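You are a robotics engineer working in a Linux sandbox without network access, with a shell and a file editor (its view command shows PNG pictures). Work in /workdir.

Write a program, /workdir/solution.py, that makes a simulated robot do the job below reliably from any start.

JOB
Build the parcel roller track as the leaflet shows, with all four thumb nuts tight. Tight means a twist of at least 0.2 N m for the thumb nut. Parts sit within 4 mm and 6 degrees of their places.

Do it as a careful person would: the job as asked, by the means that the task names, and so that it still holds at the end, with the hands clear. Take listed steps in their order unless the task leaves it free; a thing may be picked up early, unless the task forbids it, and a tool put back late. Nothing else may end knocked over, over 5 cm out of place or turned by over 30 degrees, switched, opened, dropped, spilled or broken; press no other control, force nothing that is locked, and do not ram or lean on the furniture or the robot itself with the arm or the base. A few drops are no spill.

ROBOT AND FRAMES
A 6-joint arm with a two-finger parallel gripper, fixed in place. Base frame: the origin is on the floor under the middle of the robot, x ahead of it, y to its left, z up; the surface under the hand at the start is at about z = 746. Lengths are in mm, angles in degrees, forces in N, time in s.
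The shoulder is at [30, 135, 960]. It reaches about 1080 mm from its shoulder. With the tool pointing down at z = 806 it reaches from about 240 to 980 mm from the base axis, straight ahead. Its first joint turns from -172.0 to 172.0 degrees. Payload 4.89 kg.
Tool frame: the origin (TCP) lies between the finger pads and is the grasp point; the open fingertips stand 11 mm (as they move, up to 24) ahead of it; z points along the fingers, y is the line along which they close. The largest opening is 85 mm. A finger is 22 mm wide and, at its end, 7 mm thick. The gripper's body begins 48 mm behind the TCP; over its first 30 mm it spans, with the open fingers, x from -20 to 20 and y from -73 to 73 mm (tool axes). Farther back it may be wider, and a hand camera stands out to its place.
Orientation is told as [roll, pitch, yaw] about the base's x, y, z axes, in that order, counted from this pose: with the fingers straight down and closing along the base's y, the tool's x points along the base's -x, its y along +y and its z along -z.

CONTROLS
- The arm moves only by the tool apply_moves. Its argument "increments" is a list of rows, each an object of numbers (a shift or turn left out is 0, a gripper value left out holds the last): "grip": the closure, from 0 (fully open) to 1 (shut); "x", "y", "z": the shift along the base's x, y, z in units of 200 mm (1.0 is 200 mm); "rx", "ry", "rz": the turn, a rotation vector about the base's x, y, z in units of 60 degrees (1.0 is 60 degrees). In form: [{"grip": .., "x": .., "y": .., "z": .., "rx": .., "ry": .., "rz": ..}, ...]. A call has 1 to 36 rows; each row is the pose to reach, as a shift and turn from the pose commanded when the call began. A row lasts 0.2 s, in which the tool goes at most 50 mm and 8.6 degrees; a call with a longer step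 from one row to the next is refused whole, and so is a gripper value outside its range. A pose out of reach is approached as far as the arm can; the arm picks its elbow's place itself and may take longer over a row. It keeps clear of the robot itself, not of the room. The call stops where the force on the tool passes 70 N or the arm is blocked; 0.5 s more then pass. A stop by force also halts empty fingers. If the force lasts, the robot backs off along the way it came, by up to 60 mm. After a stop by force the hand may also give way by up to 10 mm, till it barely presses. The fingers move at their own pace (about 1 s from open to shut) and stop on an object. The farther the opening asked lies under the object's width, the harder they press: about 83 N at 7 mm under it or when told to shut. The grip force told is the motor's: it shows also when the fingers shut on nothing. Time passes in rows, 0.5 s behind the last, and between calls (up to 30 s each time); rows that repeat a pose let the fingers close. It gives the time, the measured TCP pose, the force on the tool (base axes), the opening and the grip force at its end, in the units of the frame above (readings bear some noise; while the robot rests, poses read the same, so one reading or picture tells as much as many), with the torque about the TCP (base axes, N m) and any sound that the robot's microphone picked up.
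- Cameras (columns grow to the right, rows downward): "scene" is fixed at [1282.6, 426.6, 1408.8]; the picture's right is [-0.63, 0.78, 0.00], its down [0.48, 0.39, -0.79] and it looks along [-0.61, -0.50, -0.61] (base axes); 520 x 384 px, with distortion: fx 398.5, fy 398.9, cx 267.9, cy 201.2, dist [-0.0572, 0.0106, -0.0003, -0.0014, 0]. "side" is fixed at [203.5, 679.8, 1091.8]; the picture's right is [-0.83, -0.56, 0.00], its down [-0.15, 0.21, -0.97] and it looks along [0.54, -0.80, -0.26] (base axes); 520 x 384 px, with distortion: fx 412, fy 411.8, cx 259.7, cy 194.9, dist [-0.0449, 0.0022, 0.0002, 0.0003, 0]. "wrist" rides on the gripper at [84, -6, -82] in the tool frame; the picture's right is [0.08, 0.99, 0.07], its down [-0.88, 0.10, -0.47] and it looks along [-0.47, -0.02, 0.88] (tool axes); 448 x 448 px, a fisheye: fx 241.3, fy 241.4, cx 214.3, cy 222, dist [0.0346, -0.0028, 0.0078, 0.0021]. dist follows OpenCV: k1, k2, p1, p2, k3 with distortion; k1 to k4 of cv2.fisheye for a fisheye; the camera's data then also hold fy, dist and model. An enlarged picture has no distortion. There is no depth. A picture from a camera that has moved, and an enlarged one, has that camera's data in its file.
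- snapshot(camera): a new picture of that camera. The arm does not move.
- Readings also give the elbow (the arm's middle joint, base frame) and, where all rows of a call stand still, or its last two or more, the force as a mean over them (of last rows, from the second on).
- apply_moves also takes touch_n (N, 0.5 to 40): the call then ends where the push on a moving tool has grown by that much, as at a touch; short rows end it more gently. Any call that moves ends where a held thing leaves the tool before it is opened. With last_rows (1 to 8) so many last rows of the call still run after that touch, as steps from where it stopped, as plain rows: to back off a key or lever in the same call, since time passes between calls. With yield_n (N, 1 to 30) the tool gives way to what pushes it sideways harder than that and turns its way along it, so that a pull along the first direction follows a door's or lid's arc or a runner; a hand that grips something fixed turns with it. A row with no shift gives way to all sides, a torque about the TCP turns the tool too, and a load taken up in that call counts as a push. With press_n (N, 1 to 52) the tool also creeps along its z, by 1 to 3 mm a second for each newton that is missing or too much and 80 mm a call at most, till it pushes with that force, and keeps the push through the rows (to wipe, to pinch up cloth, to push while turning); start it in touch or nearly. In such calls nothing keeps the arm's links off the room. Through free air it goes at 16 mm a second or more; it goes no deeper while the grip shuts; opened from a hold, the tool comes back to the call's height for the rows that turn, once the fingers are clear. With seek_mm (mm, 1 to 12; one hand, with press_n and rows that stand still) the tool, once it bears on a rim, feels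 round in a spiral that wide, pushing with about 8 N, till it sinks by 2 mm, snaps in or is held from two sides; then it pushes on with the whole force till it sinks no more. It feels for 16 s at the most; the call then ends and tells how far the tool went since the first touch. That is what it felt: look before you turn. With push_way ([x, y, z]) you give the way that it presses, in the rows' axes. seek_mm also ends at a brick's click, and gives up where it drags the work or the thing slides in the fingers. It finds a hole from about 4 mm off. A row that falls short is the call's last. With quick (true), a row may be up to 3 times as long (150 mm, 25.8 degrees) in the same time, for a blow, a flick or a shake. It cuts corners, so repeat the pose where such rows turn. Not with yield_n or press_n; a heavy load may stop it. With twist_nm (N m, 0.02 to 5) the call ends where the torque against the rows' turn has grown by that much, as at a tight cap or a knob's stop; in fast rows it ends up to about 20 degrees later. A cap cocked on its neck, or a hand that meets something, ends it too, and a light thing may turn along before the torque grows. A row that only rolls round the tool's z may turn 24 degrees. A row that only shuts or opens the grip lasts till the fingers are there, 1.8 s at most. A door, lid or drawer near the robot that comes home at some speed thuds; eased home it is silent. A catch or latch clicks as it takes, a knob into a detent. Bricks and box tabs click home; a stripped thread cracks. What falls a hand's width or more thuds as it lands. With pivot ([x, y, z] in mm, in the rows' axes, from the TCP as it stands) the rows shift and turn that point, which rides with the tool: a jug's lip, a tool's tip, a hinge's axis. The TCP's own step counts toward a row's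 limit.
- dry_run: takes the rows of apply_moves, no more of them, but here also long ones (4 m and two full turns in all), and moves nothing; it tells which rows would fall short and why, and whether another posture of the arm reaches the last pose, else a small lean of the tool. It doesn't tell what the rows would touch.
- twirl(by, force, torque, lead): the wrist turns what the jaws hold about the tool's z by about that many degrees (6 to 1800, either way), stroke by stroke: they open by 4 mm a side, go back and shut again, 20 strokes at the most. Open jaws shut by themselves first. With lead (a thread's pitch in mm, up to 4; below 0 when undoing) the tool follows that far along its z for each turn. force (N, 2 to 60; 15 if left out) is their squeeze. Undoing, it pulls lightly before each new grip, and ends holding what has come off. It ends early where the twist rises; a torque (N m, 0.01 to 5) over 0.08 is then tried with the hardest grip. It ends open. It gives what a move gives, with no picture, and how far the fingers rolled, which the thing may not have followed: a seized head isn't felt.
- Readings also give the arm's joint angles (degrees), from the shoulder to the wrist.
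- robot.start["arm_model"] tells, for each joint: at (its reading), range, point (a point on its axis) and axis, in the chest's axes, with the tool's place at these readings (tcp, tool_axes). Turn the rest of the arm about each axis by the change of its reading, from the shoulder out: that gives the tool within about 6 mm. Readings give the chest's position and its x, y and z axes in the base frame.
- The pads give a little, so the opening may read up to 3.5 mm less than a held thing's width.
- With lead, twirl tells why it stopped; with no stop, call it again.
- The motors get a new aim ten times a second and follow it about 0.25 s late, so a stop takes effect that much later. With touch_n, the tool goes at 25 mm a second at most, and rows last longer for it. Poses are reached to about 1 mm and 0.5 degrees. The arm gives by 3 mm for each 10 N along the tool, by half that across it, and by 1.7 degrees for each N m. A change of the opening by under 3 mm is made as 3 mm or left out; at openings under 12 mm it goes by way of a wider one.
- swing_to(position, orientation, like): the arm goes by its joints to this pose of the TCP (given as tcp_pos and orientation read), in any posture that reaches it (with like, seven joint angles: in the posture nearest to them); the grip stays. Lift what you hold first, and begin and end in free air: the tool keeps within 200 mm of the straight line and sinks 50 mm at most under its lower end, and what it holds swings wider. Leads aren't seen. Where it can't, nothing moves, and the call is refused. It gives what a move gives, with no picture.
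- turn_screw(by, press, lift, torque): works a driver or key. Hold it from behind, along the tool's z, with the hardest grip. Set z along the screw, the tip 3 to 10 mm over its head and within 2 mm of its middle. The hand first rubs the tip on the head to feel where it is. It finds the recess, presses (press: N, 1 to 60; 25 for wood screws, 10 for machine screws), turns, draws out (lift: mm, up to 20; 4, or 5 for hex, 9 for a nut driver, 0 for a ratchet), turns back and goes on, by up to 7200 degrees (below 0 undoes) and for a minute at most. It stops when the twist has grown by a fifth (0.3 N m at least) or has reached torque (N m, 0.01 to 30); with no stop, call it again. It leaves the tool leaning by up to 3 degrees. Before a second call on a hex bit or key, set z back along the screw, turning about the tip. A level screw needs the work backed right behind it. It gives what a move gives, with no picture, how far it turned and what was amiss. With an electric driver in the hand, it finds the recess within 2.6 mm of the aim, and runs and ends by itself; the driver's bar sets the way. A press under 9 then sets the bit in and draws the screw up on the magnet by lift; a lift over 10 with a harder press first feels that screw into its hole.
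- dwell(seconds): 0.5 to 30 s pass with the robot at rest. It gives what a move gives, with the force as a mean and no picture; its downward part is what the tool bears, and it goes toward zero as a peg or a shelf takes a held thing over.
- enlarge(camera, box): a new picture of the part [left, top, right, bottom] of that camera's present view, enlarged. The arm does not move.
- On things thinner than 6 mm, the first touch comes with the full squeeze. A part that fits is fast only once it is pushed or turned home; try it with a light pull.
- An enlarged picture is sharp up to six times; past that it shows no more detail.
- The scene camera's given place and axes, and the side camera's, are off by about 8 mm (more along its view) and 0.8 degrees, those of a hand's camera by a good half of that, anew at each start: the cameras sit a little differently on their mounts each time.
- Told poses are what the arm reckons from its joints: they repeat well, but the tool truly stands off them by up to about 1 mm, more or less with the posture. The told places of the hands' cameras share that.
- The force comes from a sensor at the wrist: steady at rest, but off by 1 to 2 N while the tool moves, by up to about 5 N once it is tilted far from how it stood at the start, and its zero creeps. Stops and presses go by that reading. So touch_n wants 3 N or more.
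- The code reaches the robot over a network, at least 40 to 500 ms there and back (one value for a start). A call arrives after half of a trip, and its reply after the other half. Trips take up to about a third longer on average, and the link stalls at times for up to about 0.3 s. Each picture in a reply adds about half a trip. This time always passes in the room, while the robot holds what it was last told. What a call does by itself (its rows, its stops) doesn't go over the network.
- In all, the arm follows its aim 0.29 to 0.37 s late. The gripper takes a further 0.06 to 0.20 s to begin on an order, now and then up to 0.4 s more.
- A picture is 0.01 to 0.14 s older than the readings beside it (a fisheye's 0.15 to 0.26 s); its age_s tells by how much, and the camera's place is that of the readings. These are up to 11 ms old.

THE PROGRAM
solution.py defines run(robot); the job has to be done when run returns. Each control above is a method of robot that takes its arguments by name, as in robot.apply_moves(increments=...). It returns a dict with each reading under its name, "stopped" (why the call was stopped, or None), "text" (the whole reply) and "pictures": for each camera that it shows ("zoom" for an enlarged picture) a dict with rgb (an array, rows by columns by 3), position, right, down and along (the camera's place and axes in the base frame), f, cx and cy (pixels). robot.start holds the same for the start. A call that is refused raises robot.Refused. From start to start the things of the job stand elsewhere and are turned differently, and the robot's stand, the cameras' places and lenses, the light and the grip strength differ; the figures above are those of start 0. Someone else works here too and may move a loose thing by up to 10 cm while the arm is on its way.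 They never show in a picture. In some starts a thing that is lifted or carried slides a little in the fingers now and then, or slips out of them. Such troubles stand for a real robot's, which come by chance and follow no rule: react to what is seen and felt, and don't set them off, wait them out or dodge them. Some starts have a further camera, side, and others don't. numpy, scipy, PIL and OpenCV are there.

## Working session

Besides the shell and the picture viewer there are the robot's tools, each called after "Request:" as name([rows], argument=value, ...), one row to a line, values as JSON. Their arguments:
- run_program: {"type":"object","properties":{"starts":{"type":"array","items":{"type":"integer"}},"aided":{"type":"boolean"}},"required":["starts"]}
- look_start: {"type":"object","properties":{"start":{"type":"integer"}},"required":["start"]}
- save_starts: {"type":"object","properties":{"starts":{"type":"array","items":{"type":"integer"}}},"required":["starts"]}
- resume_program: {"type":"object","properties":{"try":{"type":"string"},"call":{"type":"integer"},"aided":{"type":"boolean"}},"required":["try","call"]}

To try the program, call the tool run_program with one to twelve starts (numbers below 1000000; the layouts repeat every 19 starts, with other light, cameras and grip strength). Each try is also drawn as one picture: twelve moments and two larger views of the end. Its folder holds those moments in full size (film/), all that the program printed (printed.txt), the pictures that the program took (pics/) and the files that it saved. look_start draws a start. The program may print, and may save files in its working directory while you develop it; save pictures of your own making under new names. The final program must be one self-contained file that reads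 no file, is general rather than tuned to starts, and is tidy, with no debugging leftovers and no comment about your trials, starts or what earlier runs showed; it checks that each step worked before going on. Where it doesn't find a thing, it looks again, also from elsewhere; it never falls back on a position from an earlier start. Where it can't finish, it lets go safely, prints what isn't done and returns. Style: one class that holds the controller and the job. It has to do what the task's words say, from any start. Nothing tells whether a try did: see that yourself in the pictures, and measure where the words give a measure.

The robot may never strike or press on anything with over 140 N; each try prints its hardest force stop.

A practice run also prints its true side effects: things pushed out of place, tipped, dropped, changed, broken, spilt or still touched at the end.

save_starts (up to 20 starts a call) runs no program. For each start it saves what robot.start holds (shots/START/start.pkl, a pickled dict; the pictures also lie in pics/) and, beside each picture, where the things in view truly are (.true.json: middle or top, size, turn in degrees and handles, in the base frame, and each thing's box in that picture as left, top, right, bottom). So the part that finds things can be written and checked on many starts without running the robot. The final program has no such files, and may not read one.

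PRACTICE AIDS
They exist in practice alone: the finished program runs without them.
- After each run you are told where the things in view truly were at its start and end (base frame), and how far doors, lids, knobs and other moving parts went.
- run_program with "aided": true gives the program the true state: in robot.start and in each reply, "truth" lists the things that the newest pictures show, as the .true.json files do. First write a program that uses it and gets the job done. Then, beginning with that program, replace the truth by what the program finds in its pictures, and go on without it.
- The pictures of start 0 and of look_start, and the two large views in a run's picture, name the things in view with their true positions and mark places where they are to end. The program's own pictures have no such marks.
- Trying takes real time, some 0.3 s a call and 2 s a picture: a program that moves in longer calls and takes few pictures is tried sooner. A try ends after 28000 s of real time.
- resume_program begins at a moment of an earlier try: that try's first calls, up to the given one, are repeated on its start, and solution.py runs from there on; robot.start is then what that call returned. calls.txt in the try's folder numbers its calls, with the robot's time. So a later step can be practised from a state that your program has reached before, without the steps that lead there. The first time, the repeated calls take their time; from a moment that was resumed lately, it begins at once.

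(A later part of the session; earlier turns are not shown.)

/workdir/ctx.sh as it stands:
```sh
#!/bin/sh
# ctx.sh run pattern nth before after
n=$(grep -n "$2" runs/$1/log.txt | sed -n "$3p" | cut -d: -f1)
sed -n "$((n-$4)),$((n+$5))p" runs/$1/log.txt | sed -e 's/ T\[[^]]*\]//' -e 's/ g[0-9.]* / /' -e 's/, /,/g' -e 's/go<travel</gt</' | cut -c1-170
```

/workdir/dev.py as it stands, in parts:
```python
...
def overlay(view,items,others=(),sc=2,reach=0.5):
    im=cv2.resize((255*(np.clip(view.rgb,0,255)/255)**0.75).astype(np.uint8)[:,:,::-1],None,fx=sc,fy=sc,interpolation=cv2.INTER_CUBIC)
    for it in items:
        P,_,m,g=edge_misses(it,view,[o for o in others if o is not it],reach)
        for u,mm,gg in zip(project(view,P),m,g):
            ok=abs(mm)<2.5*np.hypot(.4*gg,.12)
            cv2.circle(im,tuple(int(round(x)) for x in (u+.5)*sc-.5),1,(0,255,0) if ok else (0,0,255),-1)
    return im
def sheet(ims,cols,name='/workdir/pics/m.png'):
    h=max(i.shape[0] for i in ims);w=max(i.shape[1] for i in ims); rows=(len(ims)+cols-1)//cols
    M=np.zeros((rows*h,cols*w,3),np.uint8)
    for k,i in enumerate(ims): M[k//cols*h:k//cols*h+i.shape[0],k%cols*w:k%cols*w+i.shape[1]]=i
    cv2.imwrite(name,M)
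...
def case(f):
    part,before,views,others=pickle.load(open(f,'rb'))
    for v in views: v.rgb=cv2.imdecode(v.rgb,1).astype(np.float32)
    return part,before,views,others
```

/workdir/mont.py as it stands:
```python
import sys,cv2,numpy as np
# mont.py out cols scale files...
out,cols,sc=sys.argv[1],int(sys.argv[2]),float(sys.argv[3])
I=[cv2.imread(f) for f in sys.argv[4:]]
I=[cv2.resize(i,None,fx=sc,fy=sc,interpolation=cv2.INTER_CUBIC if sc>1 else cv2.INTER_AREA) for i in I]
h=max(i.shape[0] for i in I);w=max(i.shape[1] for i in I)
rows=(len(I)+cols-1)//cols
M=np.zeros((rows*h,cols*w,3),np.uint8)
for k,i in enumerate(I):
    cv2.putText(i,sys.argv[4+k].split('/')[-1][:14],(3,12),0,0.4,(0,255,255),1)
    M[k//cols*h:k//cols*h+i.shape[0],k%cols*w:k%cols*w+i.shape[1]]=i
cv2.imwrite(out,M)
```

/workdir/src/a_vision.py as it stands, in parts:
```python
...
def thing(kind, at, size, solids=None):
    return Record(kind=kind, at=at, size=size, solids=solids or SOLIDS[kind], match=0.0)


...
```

View /workdir/pics/m.png

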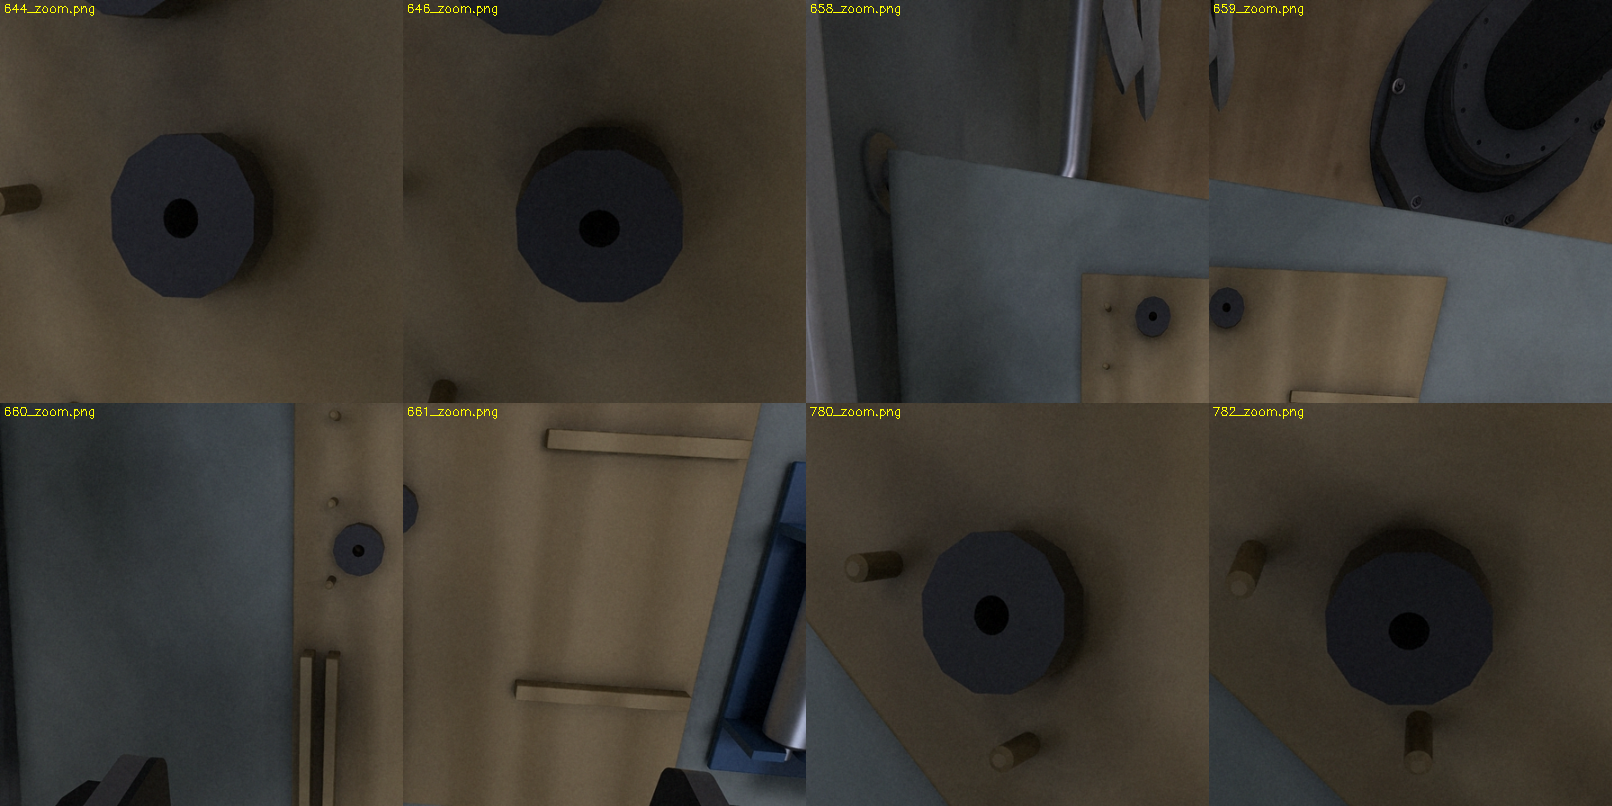

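```bash
cd /workdir && grep -n "PRINT\|^STEP" runs/019_start10/log.txt | cut -c1-80 | sed 's/PRINT Setback: the//' | awk '{printf "%s; ", $0}' | fold -w 200; echo; ./ctx.sh 019_start10 "frame isn't" 1 14 45 | grep -v "look_from" | cut -c1-150
```

```text
2:STEP  find_frame; 16:STEP  find_leaflet; 21:STEP 0 put_in ('steel roller', (-165.0, 0, 34), 90); 53:STEP 1 put_in ('steel roller', (-123.0, 0, 34), 90); 80:STEP 2 put_in ('steel roller', (-81.0, 0, 
34), 90); 103:STEP 3 put_in ('steel roller', (-39.0, 0, 34), 90); 130:STEP 4 put_in ('steel roller', (3.0, 0, 34), 90); 157:STEP 5 put_in ('steel roller', (45.0, 0, 34), 90); 183: steel roller isn't i
n its place.; 261:STEP 6 put_in ('steel roller', (129.0, 0, 34), 90); 288:STEP 7 put_in ('brake roller', (87.0, 0, 34), 90); 310:STEP 8 put_in ('end stop', (168.0, 0, 49), 90); 343:STEP 9 put_in ('spa
cer', (-115, 80, 32), 0); 366:STEP 10 put_in ('spacer', (115, 80, 32), 0); 388:STEP 11 put_in ('spacer', (-115, -80, 32), 0); 410:STEP 12 put_in ('spacer', (115, -80, 32), 0); 432:STEP 13 put_in ('gui
de rail', (0, 80, 61), 0); 455:STEP 14 put_in ('guide rail', (0, -80, 61), 0); 481:STEP 15 put_in ('thumb nut', (-115, 80, 74), 0); 503:STEP 15 tighten ('thumb nut', (-115, 80, 74), 0); 590:STEP 16 pu
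t_in ('thumb nut', (115, 80, 74), 0); 605: track frame isn't seen.; 609: thumb nut has slipped out of the fingers.; 626: track frame isn't seen.; 650: track frame isn't seen.; 693: thumb nut doesn't g
o into its place.; 708: thumb nut isn't between the fingers.; 713: thumb nut isn't where it was seen.; 724: fingers met something beside the thumb nut.; 740: track frame isn't seen.; 783: track frame 
isn't seen.; 814: track frame isn't seen.; 834: track frame isn't seen.; 836:STEP  withdraw; 842:PRINT Not done: 3 x thumb nut.; 
#555 t1031 gt<examine 6r d[-71.4,3.5,-30.4]  p[575.6,-355.1,880.6] o[0.1,0.0,-44.5] F[-0.7,0.0,1.3] w85.0 
   pin173 thumb nut m0.99 sc0.90 at[574.7,-356.6,774.5] d[0.05,-1.17,1.39] a[-0.0,-0.0,0.0]
   fit:examine174 thumb nut m0.98 sc0.00 at[574.8,-356.7,774.4] d[0.01,-0.02,-0.06] a[0.0,0.0,-0.0]
#557 t1034 gt<reach_for 4r d[-0.2,-1.3,-0.3]  p[574.9,-357.0,879.6] o[0.0,0.0,-44.9] F[-1.0,0.5,0.8] w31.2 
#558 t1035 go<settle<reach_for 4r d[-0.0,0.1,-28.2]  p[574.6,-356.8,851.4] o[0.0,0.0,-44.9] F[-0.7,0.1,0.5] w31.2 
#559 t1039 feel<reach_for<fetch 13r d[0.0,0.0,-57.3] {'touch_n': 5} p[574.8,-357.2,794.5] o[0.1,0.0,-44.9] F[-0.6,-0.1,0.8] w31.2 
#560 t1041 grip<fetch 2r d[0.0,0.0,0.0]  p[574.9,-357.2,794.7] o[0.1,0.0,-44.9] F[-0.8,0.1,1.7] w26.5 
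#561 t1043 go<fetch 6r d[0.0,0.0,57.3]  p[574.8,-356.9,851.7] o[0.1,0.0,-44.9] F[-0.9,0.3,0.2] w26.5 
#562 t1046 gt<insert 12r d[175.5,284.5,37.8]  p[750.4,-72.1,889.2] o[0.1,-0.2,-12.5] F[-1.0,0.0,0.9] w26.5 
   fit:sight_held175 thumb nut m0.89 sc0.00 at[749.6,-72.0,869.1] d[0.89,-0.11,0.55] a[0.0,0.1,-0.0]
   fit:sight_frame176 frame m0.45 sc0.00 at[671.0,34.0,759.0] d[0.88,-0.08,0.0] a[0.0,-0.0,-0.7]
   best/4:sight_frame177 frame m0.50 sc0.00 at[671.8,35.0,759.0] d[0.82,1.03,0.0] a[-0.0,0.0,0.1]
PRINT Setback: the track frame isn't seen.
#567 t1053 gt<set_down 14r d[-167.8,-392.9,-206.9]  p[576.5,-352.6,890.9] o[-0.1,0.1,-44.4] F[-1.5,0.8,0.9] w0.0 stopped in row 11: the held thing lef
   extra {'heard': 'thud'}
#568 t1055 grip<go 2r d[0.0,0.0,0.0]  p[576.5,-352.4,891.1] o[0.0,0.1,-44.4] F[-1.5,0.8,0.9] w30.8 
PRINT Setback: the thumb nut has slipped out of the fingers.
   fit:scan178 thumb nut m0.51 sc0.90 at[606.9,-280.0,772.7] d[0.35,0.95,-0.88] a[-0.0,0.0,-0.0]
#576 t1071 gt<examine 6r d[-68.0,21.7,-29.9]  p[457.0,-349.3,880.1] o[-0.1,0.1,-59.8] F[-1.0,0.7,1.5] w85.0 
   pin179 thumb nut m0.99 sc0.91 at[457.0,-349.7,774.6] d[0.13,-0.3,1.75] a[0.0,0.0,0.0]
   fit:examine180 thumb nut m0.99 sc0.00 at[457.1,-349.6,774.5] d[0.04,0.09,-0.09] a[-0.0,-0.0,-0.0]
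#578 t1073 gt<reach_for 4r d[0.1,-0.3,-0.2]  p[457.6,-349.7,879.4] o[-0.2,0.1,-59.8] F[-1.8,0.3,0.8] w31.2 
#579 t1075 go<settle<reach_for 4r d[-0.2,0.0,-28.1]  p[457.0,-349.2,851.5] o[-0.2,0.1,-59.8] F[-1.1,0.4,0.6] w31.2 
#580 t1078 feel<reach_for<fetch 13r d[0.0,-0.1,-57.3] {'touch_n': 5} p[457.1,-349.5,793.8] o[-0.2,0.1,-59.8] F[-1.5,0.6,1.7] w31.2 
#581 t1080 grip<fetch 2r d[0.0,0.0,0.0]  p[457.0,-349.5,793.9] o[0.3,0.2,-60.3] F[-1.6,0.3,1.4] w26.5 
#582 t1082 go<fetch 6r d[-0.0,-0.0,57.2]  p[457.0,-349.2,851.4] o[0.3,0.2,-60.3] F[-0.7,0.6,0.0] w26.5 
#583 t1086 gt<insert 14r d[293.2,277.3,37.9]  p[750.2,-72.2,889.1] o[0.3,0.0,-12.8] F[-1.7,0.1,0.4] w26.5 
   fit:sight_held181 thumb nut m0.88 sc0.00 at[750.9,-72.2,869.4] d[-0.68,0.07,0.12] a[0.0,-0.1,0.0]
   fit:sight_frame182 frame m0.44 sc0.00 at[671.1,34.2,759.0] d[0.94,0.16,0.0] a[0.0,-0.0,-0.6]
   best/4:sight_frame183 frame m0.49 sc0.00 at[671.5,35.2,759.0] d[0.37,1.01,-0.0] a[-0.0,0.0,0.3]
PRINT Setback: the track frame isn't seen.
#588 t1094 gt<set_down 15r d[-285.6,-385.7,-207.3]  p[456.5,-349.6,888.0] o[-0.2,0.1,-59.9] F[-1.1,0.0,1.4] w26.5 
#589 t1099 feel<set_down 22r d[0.2,-0.0,-103.8] {'touch_n': 4} p[457.0,-350.3,793.9] o[-0.1,-0.3,-59.9] F[-1.2,0.3,1.5] w26.5 stopped in row 21: TOUCH
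#590 t1100 grip<let_go<set_down 2r d[0.0,0.0,0.0]  p[456.9,-350.2,793.9] o[-0.1,-0.3,-59.9] F[-1.1,0.2,1.0] w30.8 
#591 t1102 go<let_go<set_down 6r d[0.0,0.0,60.0]  p[457.1,-350.0,854.1] o[-0.1,-0.3,-59.9] F[-1.4,0.1,0.6] w30.8 
#594 t1108 gt<examine 6r d[-68.2,21.7,-31.1]  p[457.3,-350.3,880.0] o[-0.1,-0.6,-60.0] F[-0.8,0.1,1.0] w85.0 
   pin184 thumb nut m1.00 sc0.00 at[457.3,-350.6,774.2] d[-0.12,0.4,0.01] a[0.4,0.1,-0.0]
   fit:examine185 thumb nut m0.98 sc0.00 at[457.3,-350.5,774.2] d[-0.01,0.05,-0.0] a[0.0,0.0,-0.0]
#596 t1111 gt<reach_for 4r d[-0.1,0.1,-0.2]  p[457.3,-350.3,880.0] o[0.1,0.0,-60.0] F[-0.9,0.4,0.0] w31.6 
#597 t1112 go<settle<reach_for 4r d[0.0,-0.1,-28.3]  p[457.5,-350.5,850.9] o[0.1,0.0,-60.0] F[-0.9,0.0,1.7] w31.6 
#598 t1116 feel<reach_for<fetch 13r d[-0.1,-0.0,-57.4] {'touch_n': 5} p[457.6,-350.8,794.3] o[0.1,0.0,-60.0] F[-0.9,-0.3,1.7] w31.6 
#599 t1118 grip<fetch 2r d[0.0,0.0,0.0]  p[457.6,-350.8,794.4] o[0.1,0.0,-60.0] F[-1.0,-0.3,1.6] w26.5 
#600 t1120 go<fetch 6r d[-0.0,-0.0,57.6]  p[457.0,-350.2,851.4] o[0.1,0.0,-60.0] F[-0.7,-0.2,0.5] w26.5 
#601 t1123 gt<insert 14r d[293.0,278.3,37.9]  p[750.2,-72.7,889.5] o[0.2,0.2,-12.8] F[-1.9,-0.8,1.0] w26.5 
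   fit:sight_held186 thumb nut m0.89 sc0.00 at[749.7,-72.1,869.3] d[0.57,0.35,0.59] a[0.0,0.1,-0.0]
   fit:sight_frame187 frame m0.47 sc0.00 at[670.4,33.8,759.0] d[0.28,-0.31,0.0] a[-0.0,-0.0,-0.4]
   best/4:sight_frame188 frame m0.52 sc0.00 at[670.7,37.1,759.0] d[0.24,3.33,-0.0] a[0.0,0.0,-0.0]
#606 t1130 gt<insert 9r d[8.0,-106.3,-205.1]  p[750.6,-70.5,890.1] o[-0.1,0.1,-13.0] F[-1.6,0.4,1.0] w25.0 
   fit:sight_held189 thumb nut m0.86 sc0.00 at[750.6,-70.3,869.9] d[-0.6,-0.13,0.09] a[-0.0,-0.1,0.0]
   fit:sight_frame190 frame m0.41 sc0.00 at[671.1,37.1,759.0] d[0.47,0.02,-0.0] a[-0.0,0.0,-0.2]
   best/4:sight_frame191 frame m0.50 sc0.00 at[670.6,36.8,759.0] d[-0.56,-0.35,0.0] a[0.0,0.0,0.2]
PRINT Setback: the track frame isn't seen.
```

```bash
cd /workdir/runs/019_start10/ov && python /workdir/mont.py /workdir/pics/m.png 2 1.2 176.jpg 177.jpg; cd /workdir; sed -n 503,592p runs/019_start10/log.txt | sed -e 's/ g[0-9.]* / /' -e 's/, /,/g' | cut -c1-150 | tail -45
```

```text
#512 t957 roll_to<tighten 6r d[0.0,0.0,0.0]  p[742.0,145.7,849.0] o[0.2,-0.2,158.9] F[-1.1,0.5,0.5] T[-0.06,-0.16,0.03] w31.6 
#513 t959 grip<tighten 2r d[0.0,0.0,0.0]  p[742.1,146.0,849.2] o[0.2,-0.2,158.8] F[-0.8,2.1,1.4] T[-0.06,-0.21,0.02] w25.7 
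#514 t960 tighten 1r d[0.0,0.0,-1.5]  p[742.1,146.0,849.2] o[0.2,-0.2,158.8] F[-1.2,0.5,3.3] T[0.04,-0.14,0.01] w25.7 
#515 t962 roll_to<tighten 9r d[0.0,0.0,0.0] {'twist_nm': 0.12} p[742.1,145.9,848.8] o[0.2,-0.2,28.8] F[-0.9,1.2,3.9] T[-0.17,-0.16,0.02] w25.7 
#516 t965 roll_to<tighten 9r d[0.0,0.0,0.0] {'twist_nm': 0.12} p[742.1,146.0,848.5] o[0.2,-0.2,-102.0] F[-1.1,1.6,3.5] T[-0.1,-0.18,0.0] w25.7 
#517 t966 grip<tighten 2r d[0.0,0.0,0.0]  p[742.1,145.9,847.5] o[0.2,-0.2,-101.6] F[-0.5,0.7,1.1] T[-0.08,-0.06,0.01] w30.8 
#518 t967 tighten 1r d[0.0,0.0,1.5]  p[742.0,145.9,848.9] o[0.1,-0.2,-101.6] F[-0.9,0.7,0.3] T[-0.08,-0.12,0.0] w30.8 
#519 t970 roll_to<tighten 6r d[0.0,0.0,0.0]  p[741.9,145.9,849.1] o[0.2,-0.1,28.7] F[-0.9,0.2,-0.1] T[-0.04,-0.13,0.02] w30.8 
#520 t972 roll_to<tighten 6r d[0.0,0.0,0.0]  p[742.1,145.9,849.1] o[0.3,-0.1,158.8] F[-0.7,-0.5,0.7] T[0.06,-0.14,-0.01] w30.8 
#521 t974 grip<tighten 2r d[0.0,0.0,0.0]  p[742.1,145.9,849.3] o[0.2,-0.1,158.7] F[-0.4,-0.1,0.8] T[0.05,-0.16,-0.03] w25.0 
#522 t975 tighten 1r d[0.0,0.0,-1.5]  p[742.1,145.9,849.3] o[0.1,-0.1,158.7] F[-1.9,0.0,4.9] T[0.09,-0.16,-0.01] w25.0 
#523 t977 roll_to<tighten 9r d[0.0,0.0,0.0] {'twist_nm': 0.12} p[742.1,145.9,848.9] o[0.1,-0.2,28.5] F[-1.4,0.4,5.5] T[-0.04,-0.05,0.0] w25.0 
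#524 t980 roll_to<tighten 9r d[0.0,0.0,0.0] {'twist_nm': 0.12} p[742.1,145.9,848.6] o[0.1,-0.4,-101.9] F[-0.6,0.4,3.6] T[-0.03,-0.11,0.0] w25.0 
#525 t981 grip<tighten 2r d[0.0,0.0,0.0]  p[742.1,145.8,847.6] o[0.4,0.1,-102.0] F[-0.6,-0.2,0.1] T[0.02,-0.1,0.0] w31.2 
#526 t982 tighten 1r d[0.0,0.0,1.5]  p[742.1,145.7,848.6] o[0.4,0.1,-101.9] F[-0.8,0.2,-0.1] T[-0.04,-0.12,-0.01] w31.2 
#527 t984 roll_to<tighten 6r d[0.0,0.0,0.0]  p[741.9,145.8,848.6] o[0.1,-0.2,28.8] F[-0.7,0.7,1.2] T[-0.09,-0.11,0.0] w31.2 
#528 t986 roll_to<tighten 6r d[0.0,0.0,0.0]  p[742.0,145.7,848.7] o[0.2,-0.1,159.2] F[-0.4,0.1,0.4] T[-0.01,-0.07,0.01] w31.2 
#529 t988 grip<tighten 2r d[0.0,0.0,0.0]  p[742.1,145.9,848.8] o[0.1,-0.1,159.1] F[0.0,1.4,1.0] T[0.04,-0.06,0.02] w26.1 
#530 t990 tighten 1r d[0.0,0.0,-1.5]  p[742.1,145.9,848.8] o[0.1,-0.1,159.1] F[0.3,-0.7,2.6] T[0.05,-0.01,0.01] w26.1 
#531 t992 roll_to<tighten 9r d[0.0,0.0,0.0] {'twist_nm': 0.12} p[742.6,145.8,848.5] o[0.1,-0.1,28.1] F[-1.1,0.3,3.0] T[-0.06,-0.19,0.03] w26.1 
#532 t995 roll_to<tighten 9r d[0.0,0.0,0.0] {'twist_nm': 0.12} p[742.2,145.5,848.1] o[0.1,-0.2,-102.2] F[1.7,-1.2,2.6] T[-0.05,-0.05,0.01] w26.1 
#533 t996 grip<tighten 2r d[0.0,0.0,0.0]  p[741.5,146.3,847.1] o[0.1,-0.2,-102.3] F[-1.5,0.8,0.9] T[-0.12,-0.23,-0.01] w31.2 
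#534 t997 tighten 1r d[0.0,0.0,1.5]  p[741.3,146.1,849.4] o[0.1,-0.2,-102.2] F[-1.3,0.6,0.2] T[-0.09,-0.2,-0.01] w31.2 
#535 t999 roll_to<tighten 6r d[0.0,0.0,0.0]  p[741.6,145.9,849.6] o[0.3,-0.2,28.8] F[-0.5,0.3,0.2] T[-0.04,-0.08,0.01] w31.2 
#536 t1001 roll_to<tighten 6r d[0.0,0.0,0.0]  p[741.8,145.8,849.4] o[0.1,-0.1,159.4] F[-0.7,-0.3,0.4] T[0.06,-0.11,-0.01] w31.2 
#537 t1003 grip<tighten 2r d[0.0,0.0,0.0]  p[741.8,145.8,849.6] o[0.1,-0.1,159.4] F[-0.7,0.1,0.7] T[0.06,-0.11,-0.01] w26.5 
#538 t1004 tighten 1r d[0.0,0.0,-1.5]  p[741.8,145.8,849.5] o[0.1,-0.1,159.4] F[-1.6,0.1,4.6] T[0.03,-0.05,0.0] w26.5 
#539 t1007 roll_to<tighten 9r d[0.0,0.0,0.0] {'twist_nm': 0.12} p[742.2,146.1,848.9] o[0.1,-0.1,28.8] F[-1.9,-0.7,4.0] T[0.06,-0.12,0.05] w26.5 
#540 t1009 roll_to<tighten 9r d[0.0,0.0,0.0] {'twist_nm': 0.12} p[741.5,145.9,848.8] o[0.0,0.0,-80.8] F[-5.6,0.0,4.6] T[0.62,-0.32,-0.16] w26.5 stoppe
#541 t1010 turn_home<tighten 1r d[0.0,0.0,0.0]  p[741.6,146.0,848.8] o[0.0,0.0,-83.9] F[-6.0,0.7,7.3] T[0.33,-0.38,0.09] w26.5 
#542 t1011 turn_home<tighten 1r d[0.0,0.0,0.0]  p[742.4,146.0,848.7] o[0.1,0.0,-87.6] F[3.2,0.5,0.6] T[0.15,0.49,0.23] w26.5 
#543 t1012 turn_home<tighten 1r d[0.0,0.0,0.0]  p[742.2,146.3,848.7] o[0.0,0.0,-91.4] F[-3.6,1.1,5.8] T[0.19,-0.22,0.35] w26.5 
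#544 t1013 turn_home<tighten 1r d[0.0,0.0,0.0]  p[742.2,146.4,848.7] o[0.0,0.0,-95.4] F[-4.1,0.7,2.6] T[0.16,-0.51,0.15] w26.5 
#545 t1014 turn_home<tighten 1r d[0.0,0.0,0.0]  p[742.3,146.1,848.7] o[0.1,-0.1,-99.3] F[-2.4,2.9,0.1] T[-0.41,-1.47,0.28] w26.5 
#546 t1016 turn_home<tighten 1r d[0.0,0.0,0.0]  p[742.5,145.9,848.7] o[0.1,-0.1,-103.3] F[-2.3,1.4,1.2] T[-0.91,-1.64,0.32] w26.5 
#547 t1016 turn_home<tighten 1r d[0.0,0.0,0.0]  p[742.5,146.0,848.7] o[0.2,-0.2,-107.1] F[4.9,0.7,0.3] T[0.14,0.34,0.55] w26.5 
#548 t1018 turn_home<tighten 1r d[0.0,0.0,0.0]  p[742.4,146.0,848.7] o[0.2,-0.2,-110.9] F[-2.5,0.0,2.4] T[-0.1,-0.87,0.4] w26.5 
#549 t1018 turn_home<tighten 1r d[0.0,0.0,0.0]  p[742.5,145.9,848.7] o[0.2,-0.2,-114.8] F[-1.4,-0.2,1.0] T[-0.13,-1.05,0.38] w26.5 
#550 t1020 grip<tighten 2r d[0.0,0.0,0.0]  p[742.4,145.9,848.7] o[0.3,-0.2,-116.1] F[-1.1,-0.1,0.9] T[0.03,-0.14,-0.03] w30.8 
#551 t1022 go<tighten 6r d[0.0,0.0,63.1]  p[742.0,145.8,911.7] o[0.3,-0.2,-116.1] F[-1.8,0.5,1.1] T[-0.05,-0.26,-0.01] w30.8 
#552 t1024 roll_to<tighten 5r d[0.0,0.0,0.0]  p[741.9,145.8,911.6] o[0.0,-0.3,1.1] F[-0.9,0.3,1.3] T[-0.02,-0.12,-0.01] w30.8 
=== saved 16p call 552
STEP 16 put_in ('thumb nut',(115,80,74),0)
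#553 t1029 go<travel<look_from 15r d[-95.8,-504.8,-1.1]  p[646.2,-359.2,910.3] o[-20.0,0.2,-44.6] F[-0.9,0.5,1.0] T[0.02,-0.21,0.06] w85.0 
#555 t1031 go<travel<examine 6r d[-71.4,3.5,-30.4]  p[575.6,-355.1,880.6] o[0.1,0.0,-44.5] F[-0.7,0.0,1.3] T[0.01,-0.1,-0.01] w85.0 
```

View /workdir/pics/m.png

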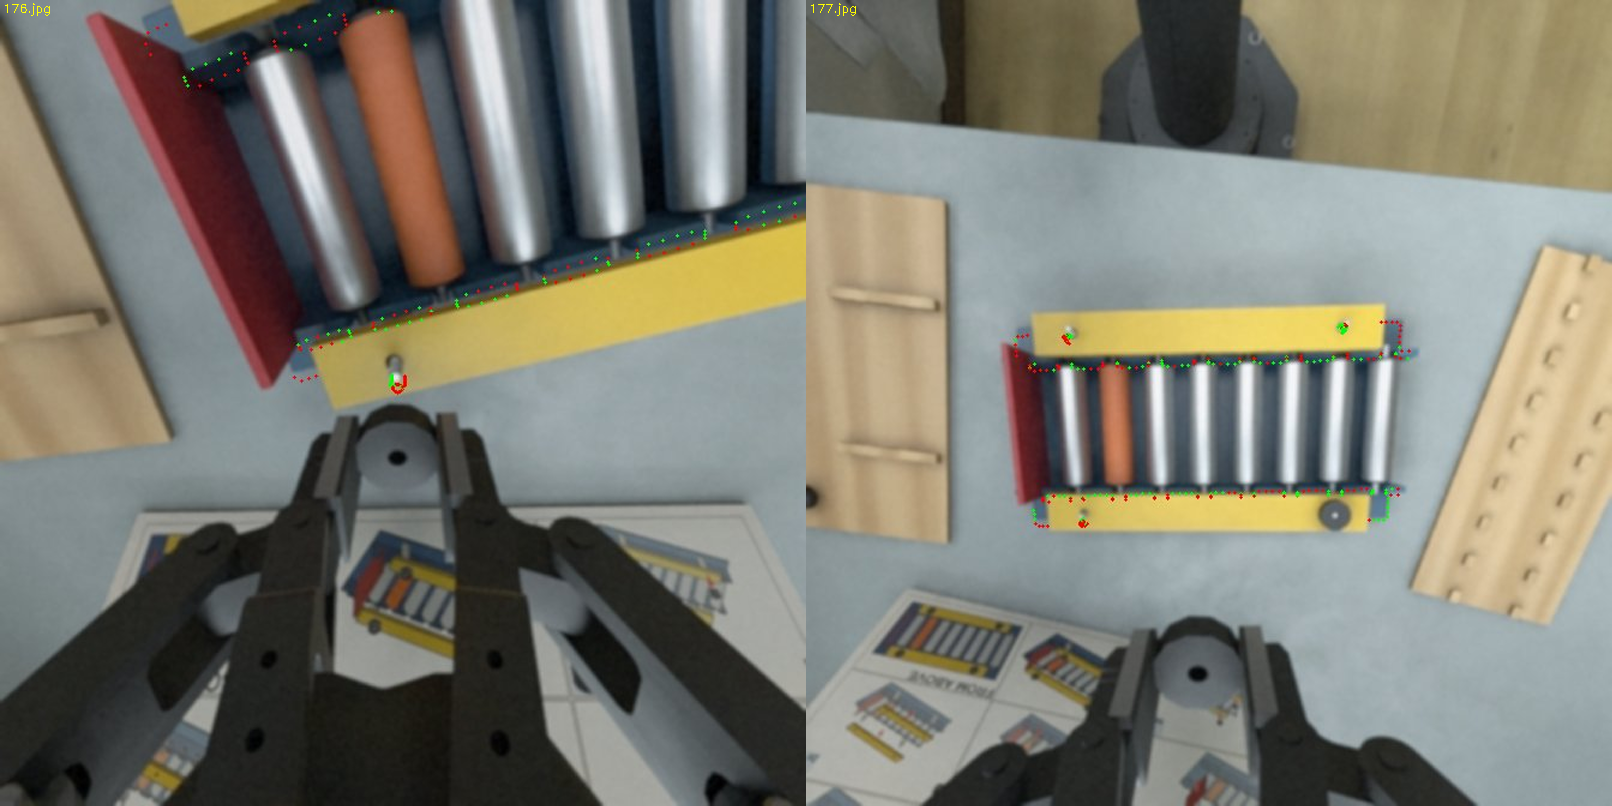

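```bash
cd /workdir && ./ctx.sh 019_start0 "isn't where" 1 16 12 | grep -v "look_from" | cut -c1-130; echo; ./ctx.sh 019_start9 "isn't where" 1 6 16 | grep -v "look_from" | cut -c1-130; echo;  ./ctx.sh 019_start10 "isn't between" 1 9 22 | grep -v "look_from" | cut -c1-130
```

```text
   fit:scan74 end stop m0.70 sc0.68 at[773.2,-548.3,786.8] d[1.09,-2.49,-0.85] a[0.0,0.0,-0.3]
   fit:scan75 spacer m0.58 sc0.91 at[603.3,-544.1,776.6] d[-0.22,0.36,0.15] a[0.0,0.0,-0.0]
   fit:scan76 spacer m0.59 sc0.90 at[522.5,-560.5,777.3] d[0.58,0.01,0.86] a[-0.0,-0.0,0.0]
   fit:scan77 spacer m0.58 sc0.90 at[655.6,-556.1,776.6] d[0.02,0.39,0.09] a[0.0,0.0,-0.0]
   fit:scan78 spacer m0.60 sc0.89 at[565.6,-574.0,777.0] d[0.42,0.03,0.55] a[0.0,-0.0,0.0]
   fit:scan79 guide rail m0.99 sc0.89 at[688.6,-350.7,768.2] d[0.2,0.2,1.96] a[-0.0,-0.0,-0.8]
   fit:scan80 guide rail m1.00 sc0.86 at[650.2,-435.2,768.2] d[-0.9,0.43,1.97] a[0.0,0.0,1.2]
   fit:scan81 thumb nut m1.00 sc0.88 at[538.8,-516.1,760.6] d[0.1,0.33,0.36] a[0.0,-0.0,0.0]
   fit:scan82 thumb nut m0.81 sc0.86 at[757.3,-512.2,760.5] d[0.16,0.31,0.19] a[-0.0,0.0,0.0]
   fit:scan83 thumb nut m0.97 sc0.86 at[586.0,-512.9,760.3] d[0.07,0.34,0.0] a[0.0,-0.0,0.0]
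   fit:scan84 thumb nut m0.76 sc0.84 at[653.5,-516.4,761.1] d[0.33,0.08,0.81] a[0.0,-0.0,0.0]
#215 t490 gt<examine 6r d[-49.3,-57.7,-50.3]  p[773.2,-548.9,870.8] o[0.0,0.2,2.6] F[0.6,-0.2,-0.1] w85.2 
   pin85 end stop m0.64 sc0.68 at[773.2,-547.3,787.8] d[-0.08,0.95,1.07] a[0.0,-0.0,0.1]
   fit:examine86 end stop m0.66 sc0.00 at[773.1,-547.3,787.6] d[-0.05,0.02,-0.2] a[0.0,0.0,0.0]
PRINT Setback: the end stop isn't where it was seen.
   fit:scan87 end stop m0.84 sc0.67 at[772.6,-547.8,787.6] d[-0.71,-1.23,-0.01] a[-0.0,-0.0,-0.1]
#224 t504 gt<examine 6r d[-48.9,-58.1,-51.3]  p[772.6,-547.6,871.1] o[-0.2,0.2,2.5] F[0.1,0.3,0.2] w85.2 
   pin88 end stop m0.81 sc0.67 at[772.8,-547.6,787.7] d[0.18,0.27,0.09] a[0.0,-0.0,-0.0]
   fit:examine89 end stop m0.93 sc0.00 at[773.0,-547.5,787.6] d[0.15,0.07,-0.08] a[0.1,0.0,-0.0]
#226 t509 gt<reach_for 5r d[0.2,0.2,-0.0]  p[772.7,-547.6,871.1] o[-0.2,0.2,2.5] F[0.6,0.3,0.1] w14.0 
#227 t511 go<settle<reach_for 4r d[0.0,0.0,-14.4]  p[773.0,-547.6,856.5] o[0.1,-0.2,2.5] F[0.4,-0.3,0.4] w14.0 
#228 t514 feel<reach_for<fetch 8r d[-0.1,0.0,-33.6] {'touch_n': 5} p[773.0,-547.8,822.7] o[0.1,-0.2,2.5] F[0.5,-0.1,0.0] w14.0 
#229 t516 grip<fetch 2r d[0.0,0.0,0.0]  p[772.9,-547.8,822.9] o[0.1,-0.2,3.0] F[0.4,0.1,0.1] w6.0 
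#230 t518 go<fetch 5r d[0.0,-0.0,33.6]  p[773.1,-547.8,856.5] o[0.1,-0.2,3.0] F[0.4,0.1,-1.2] w6.0 
#231 t523 gt<insert 19r d[-82.4,596.9,66.4]  p[690.6,49.2,922.6] o[0.0,-0.1,1.4] F[0.6,-0.5,-1.3] w6.0 

=== saved 1p call 74
STEP 1 put_in ('steel roller',(-123.0,0,34),90)
#77 t145 gt<examine 6r d[56.5,-39.7,-36.8]  p[634.0,371.7,873.5] o[-0.2,-0.2,97.2] F[0.3,0.8,-0.3] w85.1 
   pin32 steel roller m0.62 sc0.78 at[628.5,368.0,768.1] d[-5.4,-3.72,-3.14] a[6.8,4.2,4.2]
   fit:examine33 steel roller m0.50 sc0.00 at[628.5,368.1,768.1] d[0.05,0.06,0.03] a[0.0,0.0,-0.0]
PRINT Setback: the steel roller isn't where it was seen.
   pin34 steel roller m0.38 sc0.81 at[725.9,215.7,798.4] d[1.36,-4.27,-7.94] a[2.5,-8.3,1.6]
   fit:examine35 steel roller m0.35 sc0.00 at[725.7,215.6,798.3] d[-0.12,-0.05,-0.04] a[0.0,-0.0,-0.0]
   pin36 steel roller m0.34 sc0.70 at[642.0,371.1,789.0] d[-8.07,0.95,-17.29] a[-17.3,-10.7,1.6]
   fit:examine37 steel roller m0.46 sc0.00 at[642.0,371.1,789.0] d[-0.08,-0.0,0.04] a[0.0,0.0,-0.0]
   pin38 steel roller m0.33 sc0.69 at[606.4,361.8,773.6] d[-2.09,-0.91,-10.66] a[4.7,1.9,-0.4]
   fit:examine39 steel roller m0.39 sc0.00 at[606.4,361.9,773.6] d[0.02,0.09,-0.04] a[0.0,0.0,-0.0]

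#655 t1218 gt<examine 6r d[-68.3,21.6,-31.1]  p[458.7,-351.6,879.7] o[0.0,-0.1,-60.0] F[-0.9,-0.2,0.7] w85.0 
   pin213 thumb nut m1.00 sc0.00 at[460.6,-349.1,774.0] d[2.19,2.32,-0.18] a[0.1,0.0,0.0]
   fit:examine214 thumb nut m0.99 sc0.00 at[460.6,-349.1,773.9] d[0.03,-0.01,-0.11] a[0.0,0.0,0.0]
#657 t1220 gt<reach_for 4r d[2.1,2.3,-0.1]  p[460.6,-349.3,879.7] o[0.0,-0.1,-60.0] F[-1.5,0.0,0.2] w30.8 
#658 t1222 go<settle<reach_for 4r d[-0.0,0.1,-28.2]  p[460.3,-348.9,850.8] o[0.0,-0.1,-60.0] F[-0.7,0.0,1.5] w30.8 
#659 t1225 feel<reach_for<fetch 13r d[0.1,-0.1,-57.6] {'touch_n': 5} p[460.8,-349.1,793.5] o[0.0,-0.1,-60.0] F[-0.6,-0.3,1.4] w30.
#660 t1227 grip<fetch 2r d[0.0,0.0,0.0]  p[460.8,-349.1,793.5] o[0.0,-0.1,-60.0] F[-0.7,0.2,1.5] w0.0 
#661 t1229 grip<fetch 2r d[0.0,0.0,0.0]  p[460.8,-349.1,793.5] o[0.0,-0.1,-60.0] F[-1.0,0.0,1.2] w30.8 
#662 t1231 go<fetch 5r d[-0.0,-0.0,57.8]  p[460.8,-349.3,851.1] o[0.0,-0.1,-60.0] F[-0.8,-0.4,1.1] w30.8 
PRINT Setback: the thumb nut isn't between the fingers.
#665 t1237 gt<examine 6r d[-68.2,21.6,-31.1]  p[460.5,-349.5,879.9] o[-0.3,0.2,-59.7] F[0.3,-0.2,1.4] w85.0 
   pin215 thumb nut m0.48 sc0.00 at[474.5,-340.1,816.0] d[13.93,9.0,42.0] a[-18.5,-73.6,13.7]
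   fit:examine216 thumb nut m0.13 sc0.00 at[474.5,-340.1,816.0] d[-0.01,0.03,-0.02] a[-0.0,-0.0,0.0]
PRINT Setback: the thumb nut isn't where it was seen.
   fit:scan217 thumb nut m0.53 sc0.88 at[491.6,-392.3,773.7] d[0.2,-0.33,0.15] a[0.0,0.0,0.0]
#674 t1256 gt<examine 6r d[-68.3,21.6,-30.7]  p[492.0,-392.1,879.8] o[0.2,-0.1,-59.9] F[-0.8,-0.1,0.6] w85.0 
   pin218 thumb nut m1.00 sc0.88 at[491.4,-392.3,774.2] d[-0.17,-0.0,0.46] a[0.0,-0.0,0.0]
   fit:examine219 thumb nut m1.00 sc0.00 at[491.4,-392.3,774.1] d[0.05,0.01,-0.11] a[0.0,0.0,0.0]
#676 t1258 gt<reach_for 4r d[-0.3,-0.1,-0.1]  p[491.1,-392.8,879.9] o[0.2,-0.1,-59.9] F[-0.6,0.1,1.0] w31.2 
#677 t1260 go<settle<reach_for 4r d[0.1,0.2,-28.3]  p[491.1,-392.7,851.4] o[0.2,-0.1,-59.9] F[-0.9,-0.3,1.5] w31.2 
#678 t1263 feel<reach_for<fetch 13r d[0.1,0.1,-57.6] {'touch_n': 5} p[490.9,-392.5,805.5] o[0.2,-0.1,-59.9] F[-0.3,-0.6,1.9] w31.2
#679 t1264 go<reach_for<fetch 4r d[0.0,0.0,45.9]  p[490.9,-392.6,851.2] o[0.2,-0.1,-59.9] F[-1.8,-0.1,0.4] w31.2 
PRINT Setback: the fingers met something beside the thumb nut.
#682 t1271 gt<examine 6r d[-71.6,3.4,-29.9]  p[606.7,-279.6,879.7] o[0.0,-0.1,-45.0] F[-0.9,0.3,0.4] w85.0 
   pin220 thumb nut m0.94 sc0.90 at[607.4,-281.3,774.5] d[0.51,-1.25,1.77] a[0.0,0.0,0.0]
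   fit:examine221 thumb nut m0.99 sc0.00 at[607.4,-281.3,774.4] d[0.02,0.05,-0.12] a[0.0,0.0,0.0]
#684 t1274 gt<reach_for 4r d[0.6,-1.4,-0.1]  p[607.4,-281.8,880.0] o[0.0,0.2,-45.0] F[-1.5,-0.7,1.0] w31.2 
#685 t1275 go<settle<reach_for 4r d[-0.0,0.1,-28.3]  p[607.3,-281.7,850.6] o[0.0,0.2,-45.0] F[-1.2,-0.5,2.0] w31.2 
```

```bash
cd /workdir/runs && python /workdir/mont.py /workdir/pics/m.png 1 1.0 019_start9/ov/032.jpg 019_start0/ov/085.jpg; cd /workdir; grep -h " pin[0-9]* " runs/019_*/log.txt | awk '{k=$2" "$3; if($3 ~ /^m[01]/){k=$2; m=$3} else m=$4; a[k]=a[k]" "substr(m,3)} END{for(k in a) print k":"a[k]}'
```

```text
spacer: .99 .99 .00 .00 .94 .93 .85 .90 .98 .99 .98 .99
brake roller: .93 .92 .94
end stop: .64 .81 .68 .70 .96
steel roller: .87 .87 .86 .84 .85 .84 .70 .75 .71 .79 .73 .76 .78 .76 .90 .86 .72 .85 .83 .73 .82 .66 .74 .64 .54 .48 .44 .41 .39 .39 .46 .62 .42 .32 .65 .67 .89 .69 .88 .86 .87 .66 .90 .88 .63 .55 .50 .46 .69 .90 .83 .88 .86 .86 .74 .87 .89 .80 .91 .90 .83 .50 .37 .37 .40 .39 .50 .78 .71 .72 .77 .82 .71 .76 .68 .72 .58 .57 .37 .44 .40 .57 .36 .36 .53 .29 .43 .42 .43 .31 .41 .31 .45 .60 .43 .39 .39 .37 .27 .33 .29 .37 .31 .29 .25 .31 .31 .33 .24 .65 .45 .40 .41 .32 .29 .80 .85 .87 .85 .88 .88 .86 .83 .88 .85 .82 .86 .62 .38 .34 .33 .42 .34 .40 .33 .37 .28 .39 .40 .37 .91 .87 .88 .82 .89 .86 .86 .61 .69 .70 .74 .69 .75
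thumb nut: .98 .98 .98 .22 .96 .00 .96 .97 .99 .98 .96 .96 .97 .97 .90 .81 .96 .00 .99 .99 .00 .99 .00 .48 .00 .94 .99 .00 .99 .98 .98 .99 .99 .00
guide rail: .89 .89 .86 .98 .90 .88 .86 .86 .90 .99
```

View /workdir/pics/m.png

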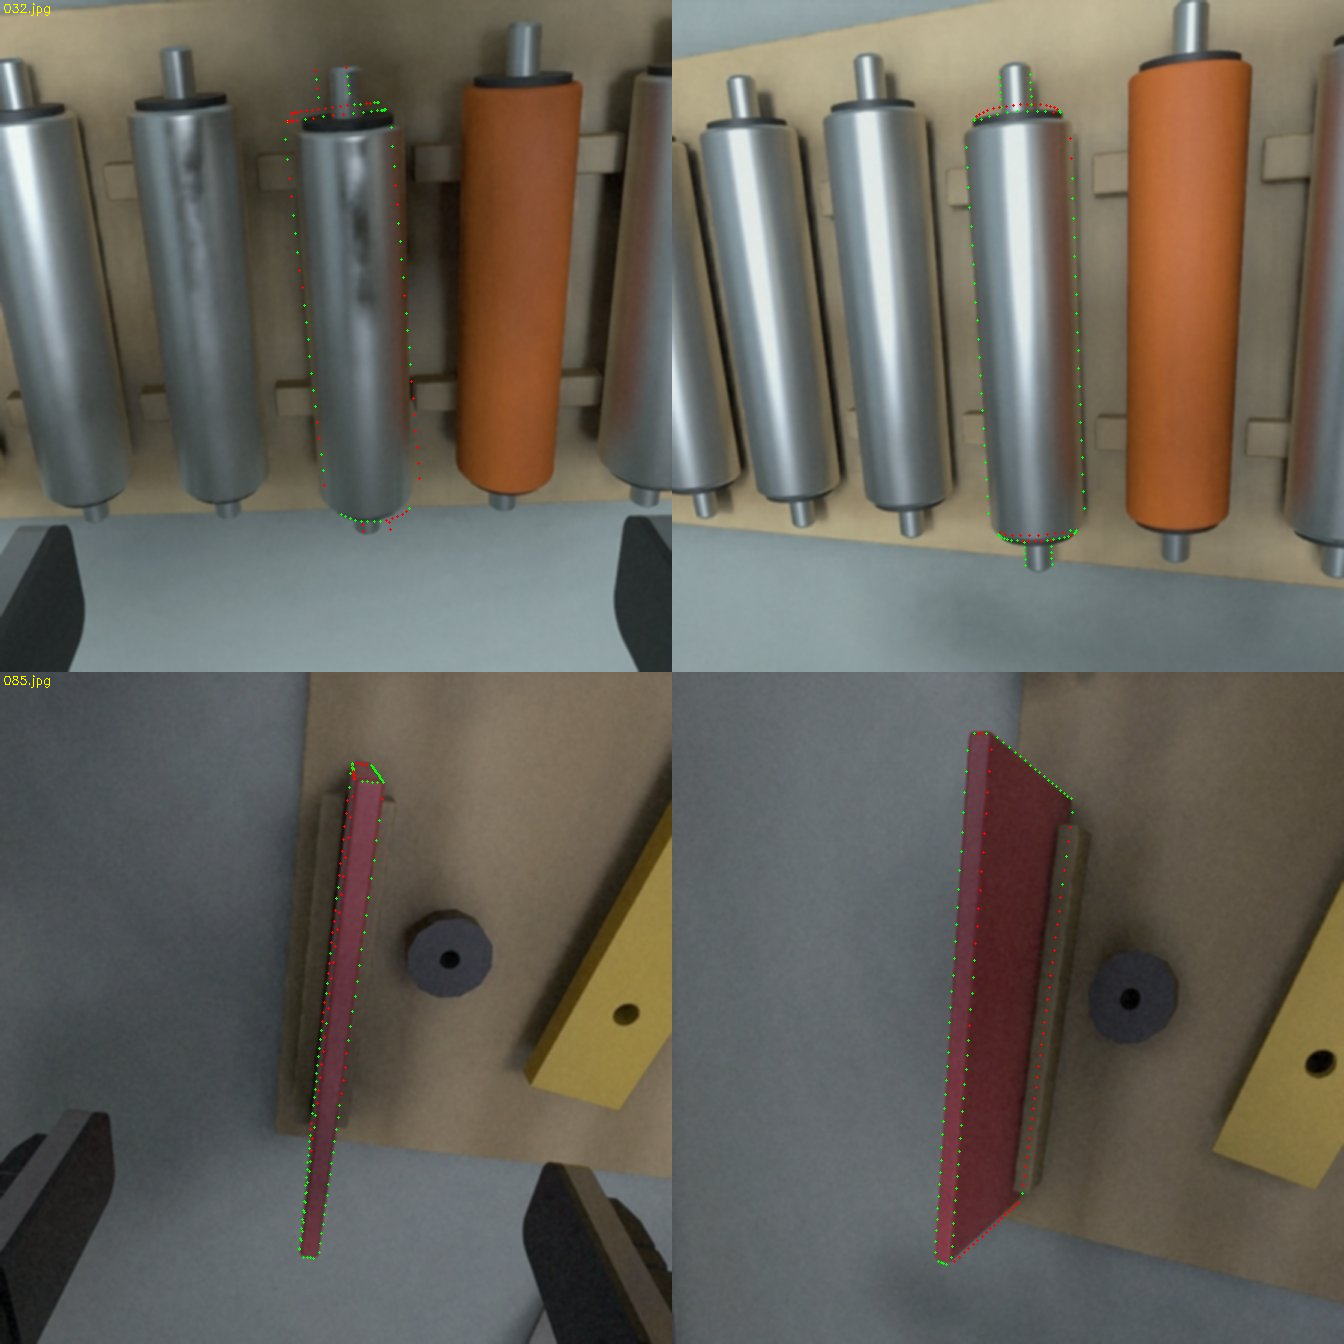

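```bash
cd /workdir; for r in 0 7 9 10 18; do echo start $r; grep -h "fit:sight_held[0-9]* steel" runs/019_start$r/log.txt | awk '{printf "%s ", $4}'; echo; grep -h "fit:is_seated[0-9]* steel" runs/019_start$r/log.txt | awk '{printf "%s:%s ", substr($1,14),$4}'; echo; done; ls runs/019_start7/cases | tr '\n' ' '
```

```text
start 0
m0.67 m0.79 m0.78 m0.77 m0.75 m0.77 m0.71 m0.76 
20:m0.75 27:m0.78 34:m0.81 41:m0.73 48:m0.78 58:m0.69 67:m0.85 186:m0.70 190:m0.69 194:m0.66 198:m0.61 202:m0.62 206:m0.66 210:m0.74 
start 7
m0.63 m0.55 m0.64 m0.62 m0.59 m0.67 m0.68 m0.65 m0.72 m0.68 m0.67 m0.68 m0.70 m0.69 m0.66 m0.48 m0.49 m0.76 m0.76 m0.76 m0.65 m0.62 m0.45 m0.73 m0.77 m0.63 m0.69 m0.70 m0.70 m0.67 m0.71 m0.67 m0.64 m0.65 m0.68 m0.71 m0.67 m0.66 m0.64 m0.62 m0.65 m0.67 m0.67 m0.60 m0.52 m0.69 m0.72 m0.67 m0.70 m0.68 m0.66 m0.64 m0.67 m0.60 m0.49 m0.67 m0.68 m0.72 m0.69 m0.67 
47:m0.78 54:m0.50 63:m0.62 72:m0.69 81:m0.64 
start 9
m0.79 m0.78 m0.83 m0.89 m0.82 m0.88 m0.85 
31:m0.91 66:m0.72 73:m0.76 79:m0.72 86:m0.82 92:m0.84 99:m0.79 182:m0.60 186:m0.65 190:m0.60 194:m0.70 198:m0.61 202:m0.69 206:m0.72 
start 10
m0.73 m0.72 m0.74 m0.77 m0.80 m0.79 m0.80 m0.80 
20:m0.80 27:m0.69 36:m0.73 43:m0.67 52:m0.66 61:m0.62 99:m0.75 106:m0.68 
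start 18
m0.79 m0.70 m0.69 m0.66 m0.63 m0.68 m0.76 m0.73 m0.69 m0.75 m0.68 m0.65 m0.69 m0.68 m0.80 m0.69 m0.75 m0.66 m0.64 m0.61 m0.67 m0.66 m0.69 m0.67 m0.72 m0.70 m0.81 m0.66 m0.66 m0.75 m0.68 m0.64 m0.66 m0.75 m0.68 
20:m0.81 27:m0.72 34:m0.64 43:m0.71 50:m0.65 
025.pkl 027.pkl 029.pkl 031.pkl 033.pkl 035.pkl 037.pkl 039.pkl 041.pkl 048.pkl 055.pkl 057.pkl 064.pkl 066.pkl 073.pkl 075.pkl 082.pkl 084.pkl 086.pkl 088.pkl 090.pkl 092.pkl 094.pkl 096.pkl 098.pkl 100.pkl 102.pkl 104.pkl 106.pkl 108.pkl 110.pkl 112.pkl 114.pkl 116.pkl 118.pkl 120.pkl 122.pkl 124.pkl 126.pkl 128.pkl 130.pkl 132.pkl 134.pkl 136.pkl 138.pkl 140.pkl 142.pkl 144.pkl 146.pkl 148.pkl 150.pkl 152.pkl 154.pkl 156.pkl 158.pkl 160.pkl 279.pkl 313.pkl 330.pkl 
```

```bash
cd /workdir; grep -h "pin[0-9]* steel" runs/019_start7/log.txt | sed -n 10,20p | cut -c1-120; cat > t30.py <<'E'
from dev import *
ims=[]
for f in ['runs/019_start7/cases/055.pkl','runs/019_start7/cases/082.pkl']:
    part,before,views,others=case(f)
    p=thing(part.kind,before,part.size)
    for v in views[:2]:
        ims.append(overlay(v,[p],others,sc=1.7))
sheet(ims,2)
E
python t30.py
```

```text
   pin48 steel roller m0.72 sc0.79 at[540.4, 331.1, 767.9] d[0.07, -0.06, 0.3] a[-0.0, -0.0, 0.1]
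   pin55 steel roller m0.77 sc0.00 at[730.9, 191.9, 779.8] d[2.25, 0.59, 0.5] a[0.0, -0.0, 0.2]
   pin57 steel roller m0.82 sc0.80 at[502.5, 312.8, 767.7] d[0.22, -0.21, 0.28] a[0.0, 0.0, 0.1]
   pin64 steel roller m0.71 sc0.00 at[739.0, 150.0, 780.1] d[-1.92, -0.88, 0.73] a[0.0, -0.0, 0.0]
   pin66 steel roller m0.76 sc0.74 at[768.6, 440.9, 767.9] d[0.16, -0.27, 0.41] a[0.0, 0.0, 0.0]
   pin73 steel roller m0.68 sc0.00 at[750.9, 109.8, 780.3] d[-1.4, -0.74, 0.93] a[0.0, -0.0, -0.4]
   pin75 steel roller m0.72 sc0.76 at[730.5, 422.6, 767.5] d[-1.84, -3.61, 3.07] a[0.0, 0.0, -0.0]
   pin82 steel roller m0.58 sc0.00 at[763.8, 68.4, 776.0] d[0.24, -1.21, -3.41] a[0.0, -0.0, -0.2]
   pin84 steel roller m0.57 sc0.83 at[762.2, 68.1, 776.8] d[0.4, -1.15, -4.58] a[-1.1, 3.2, -1.4]
   pin86 steel roller m0.37 sc0.83 at[722.2, 213.3, 791.3] d[-2.19, 4.98, -12.01] a[-0.0, 0.0, -0.4]
   pin88 steel roller m0.44 sc0.82 at[748.0, 122.6, 789.0] d[-0.32, 2.49, -14.32] a[-0.0, 0.0, 0.2]
```

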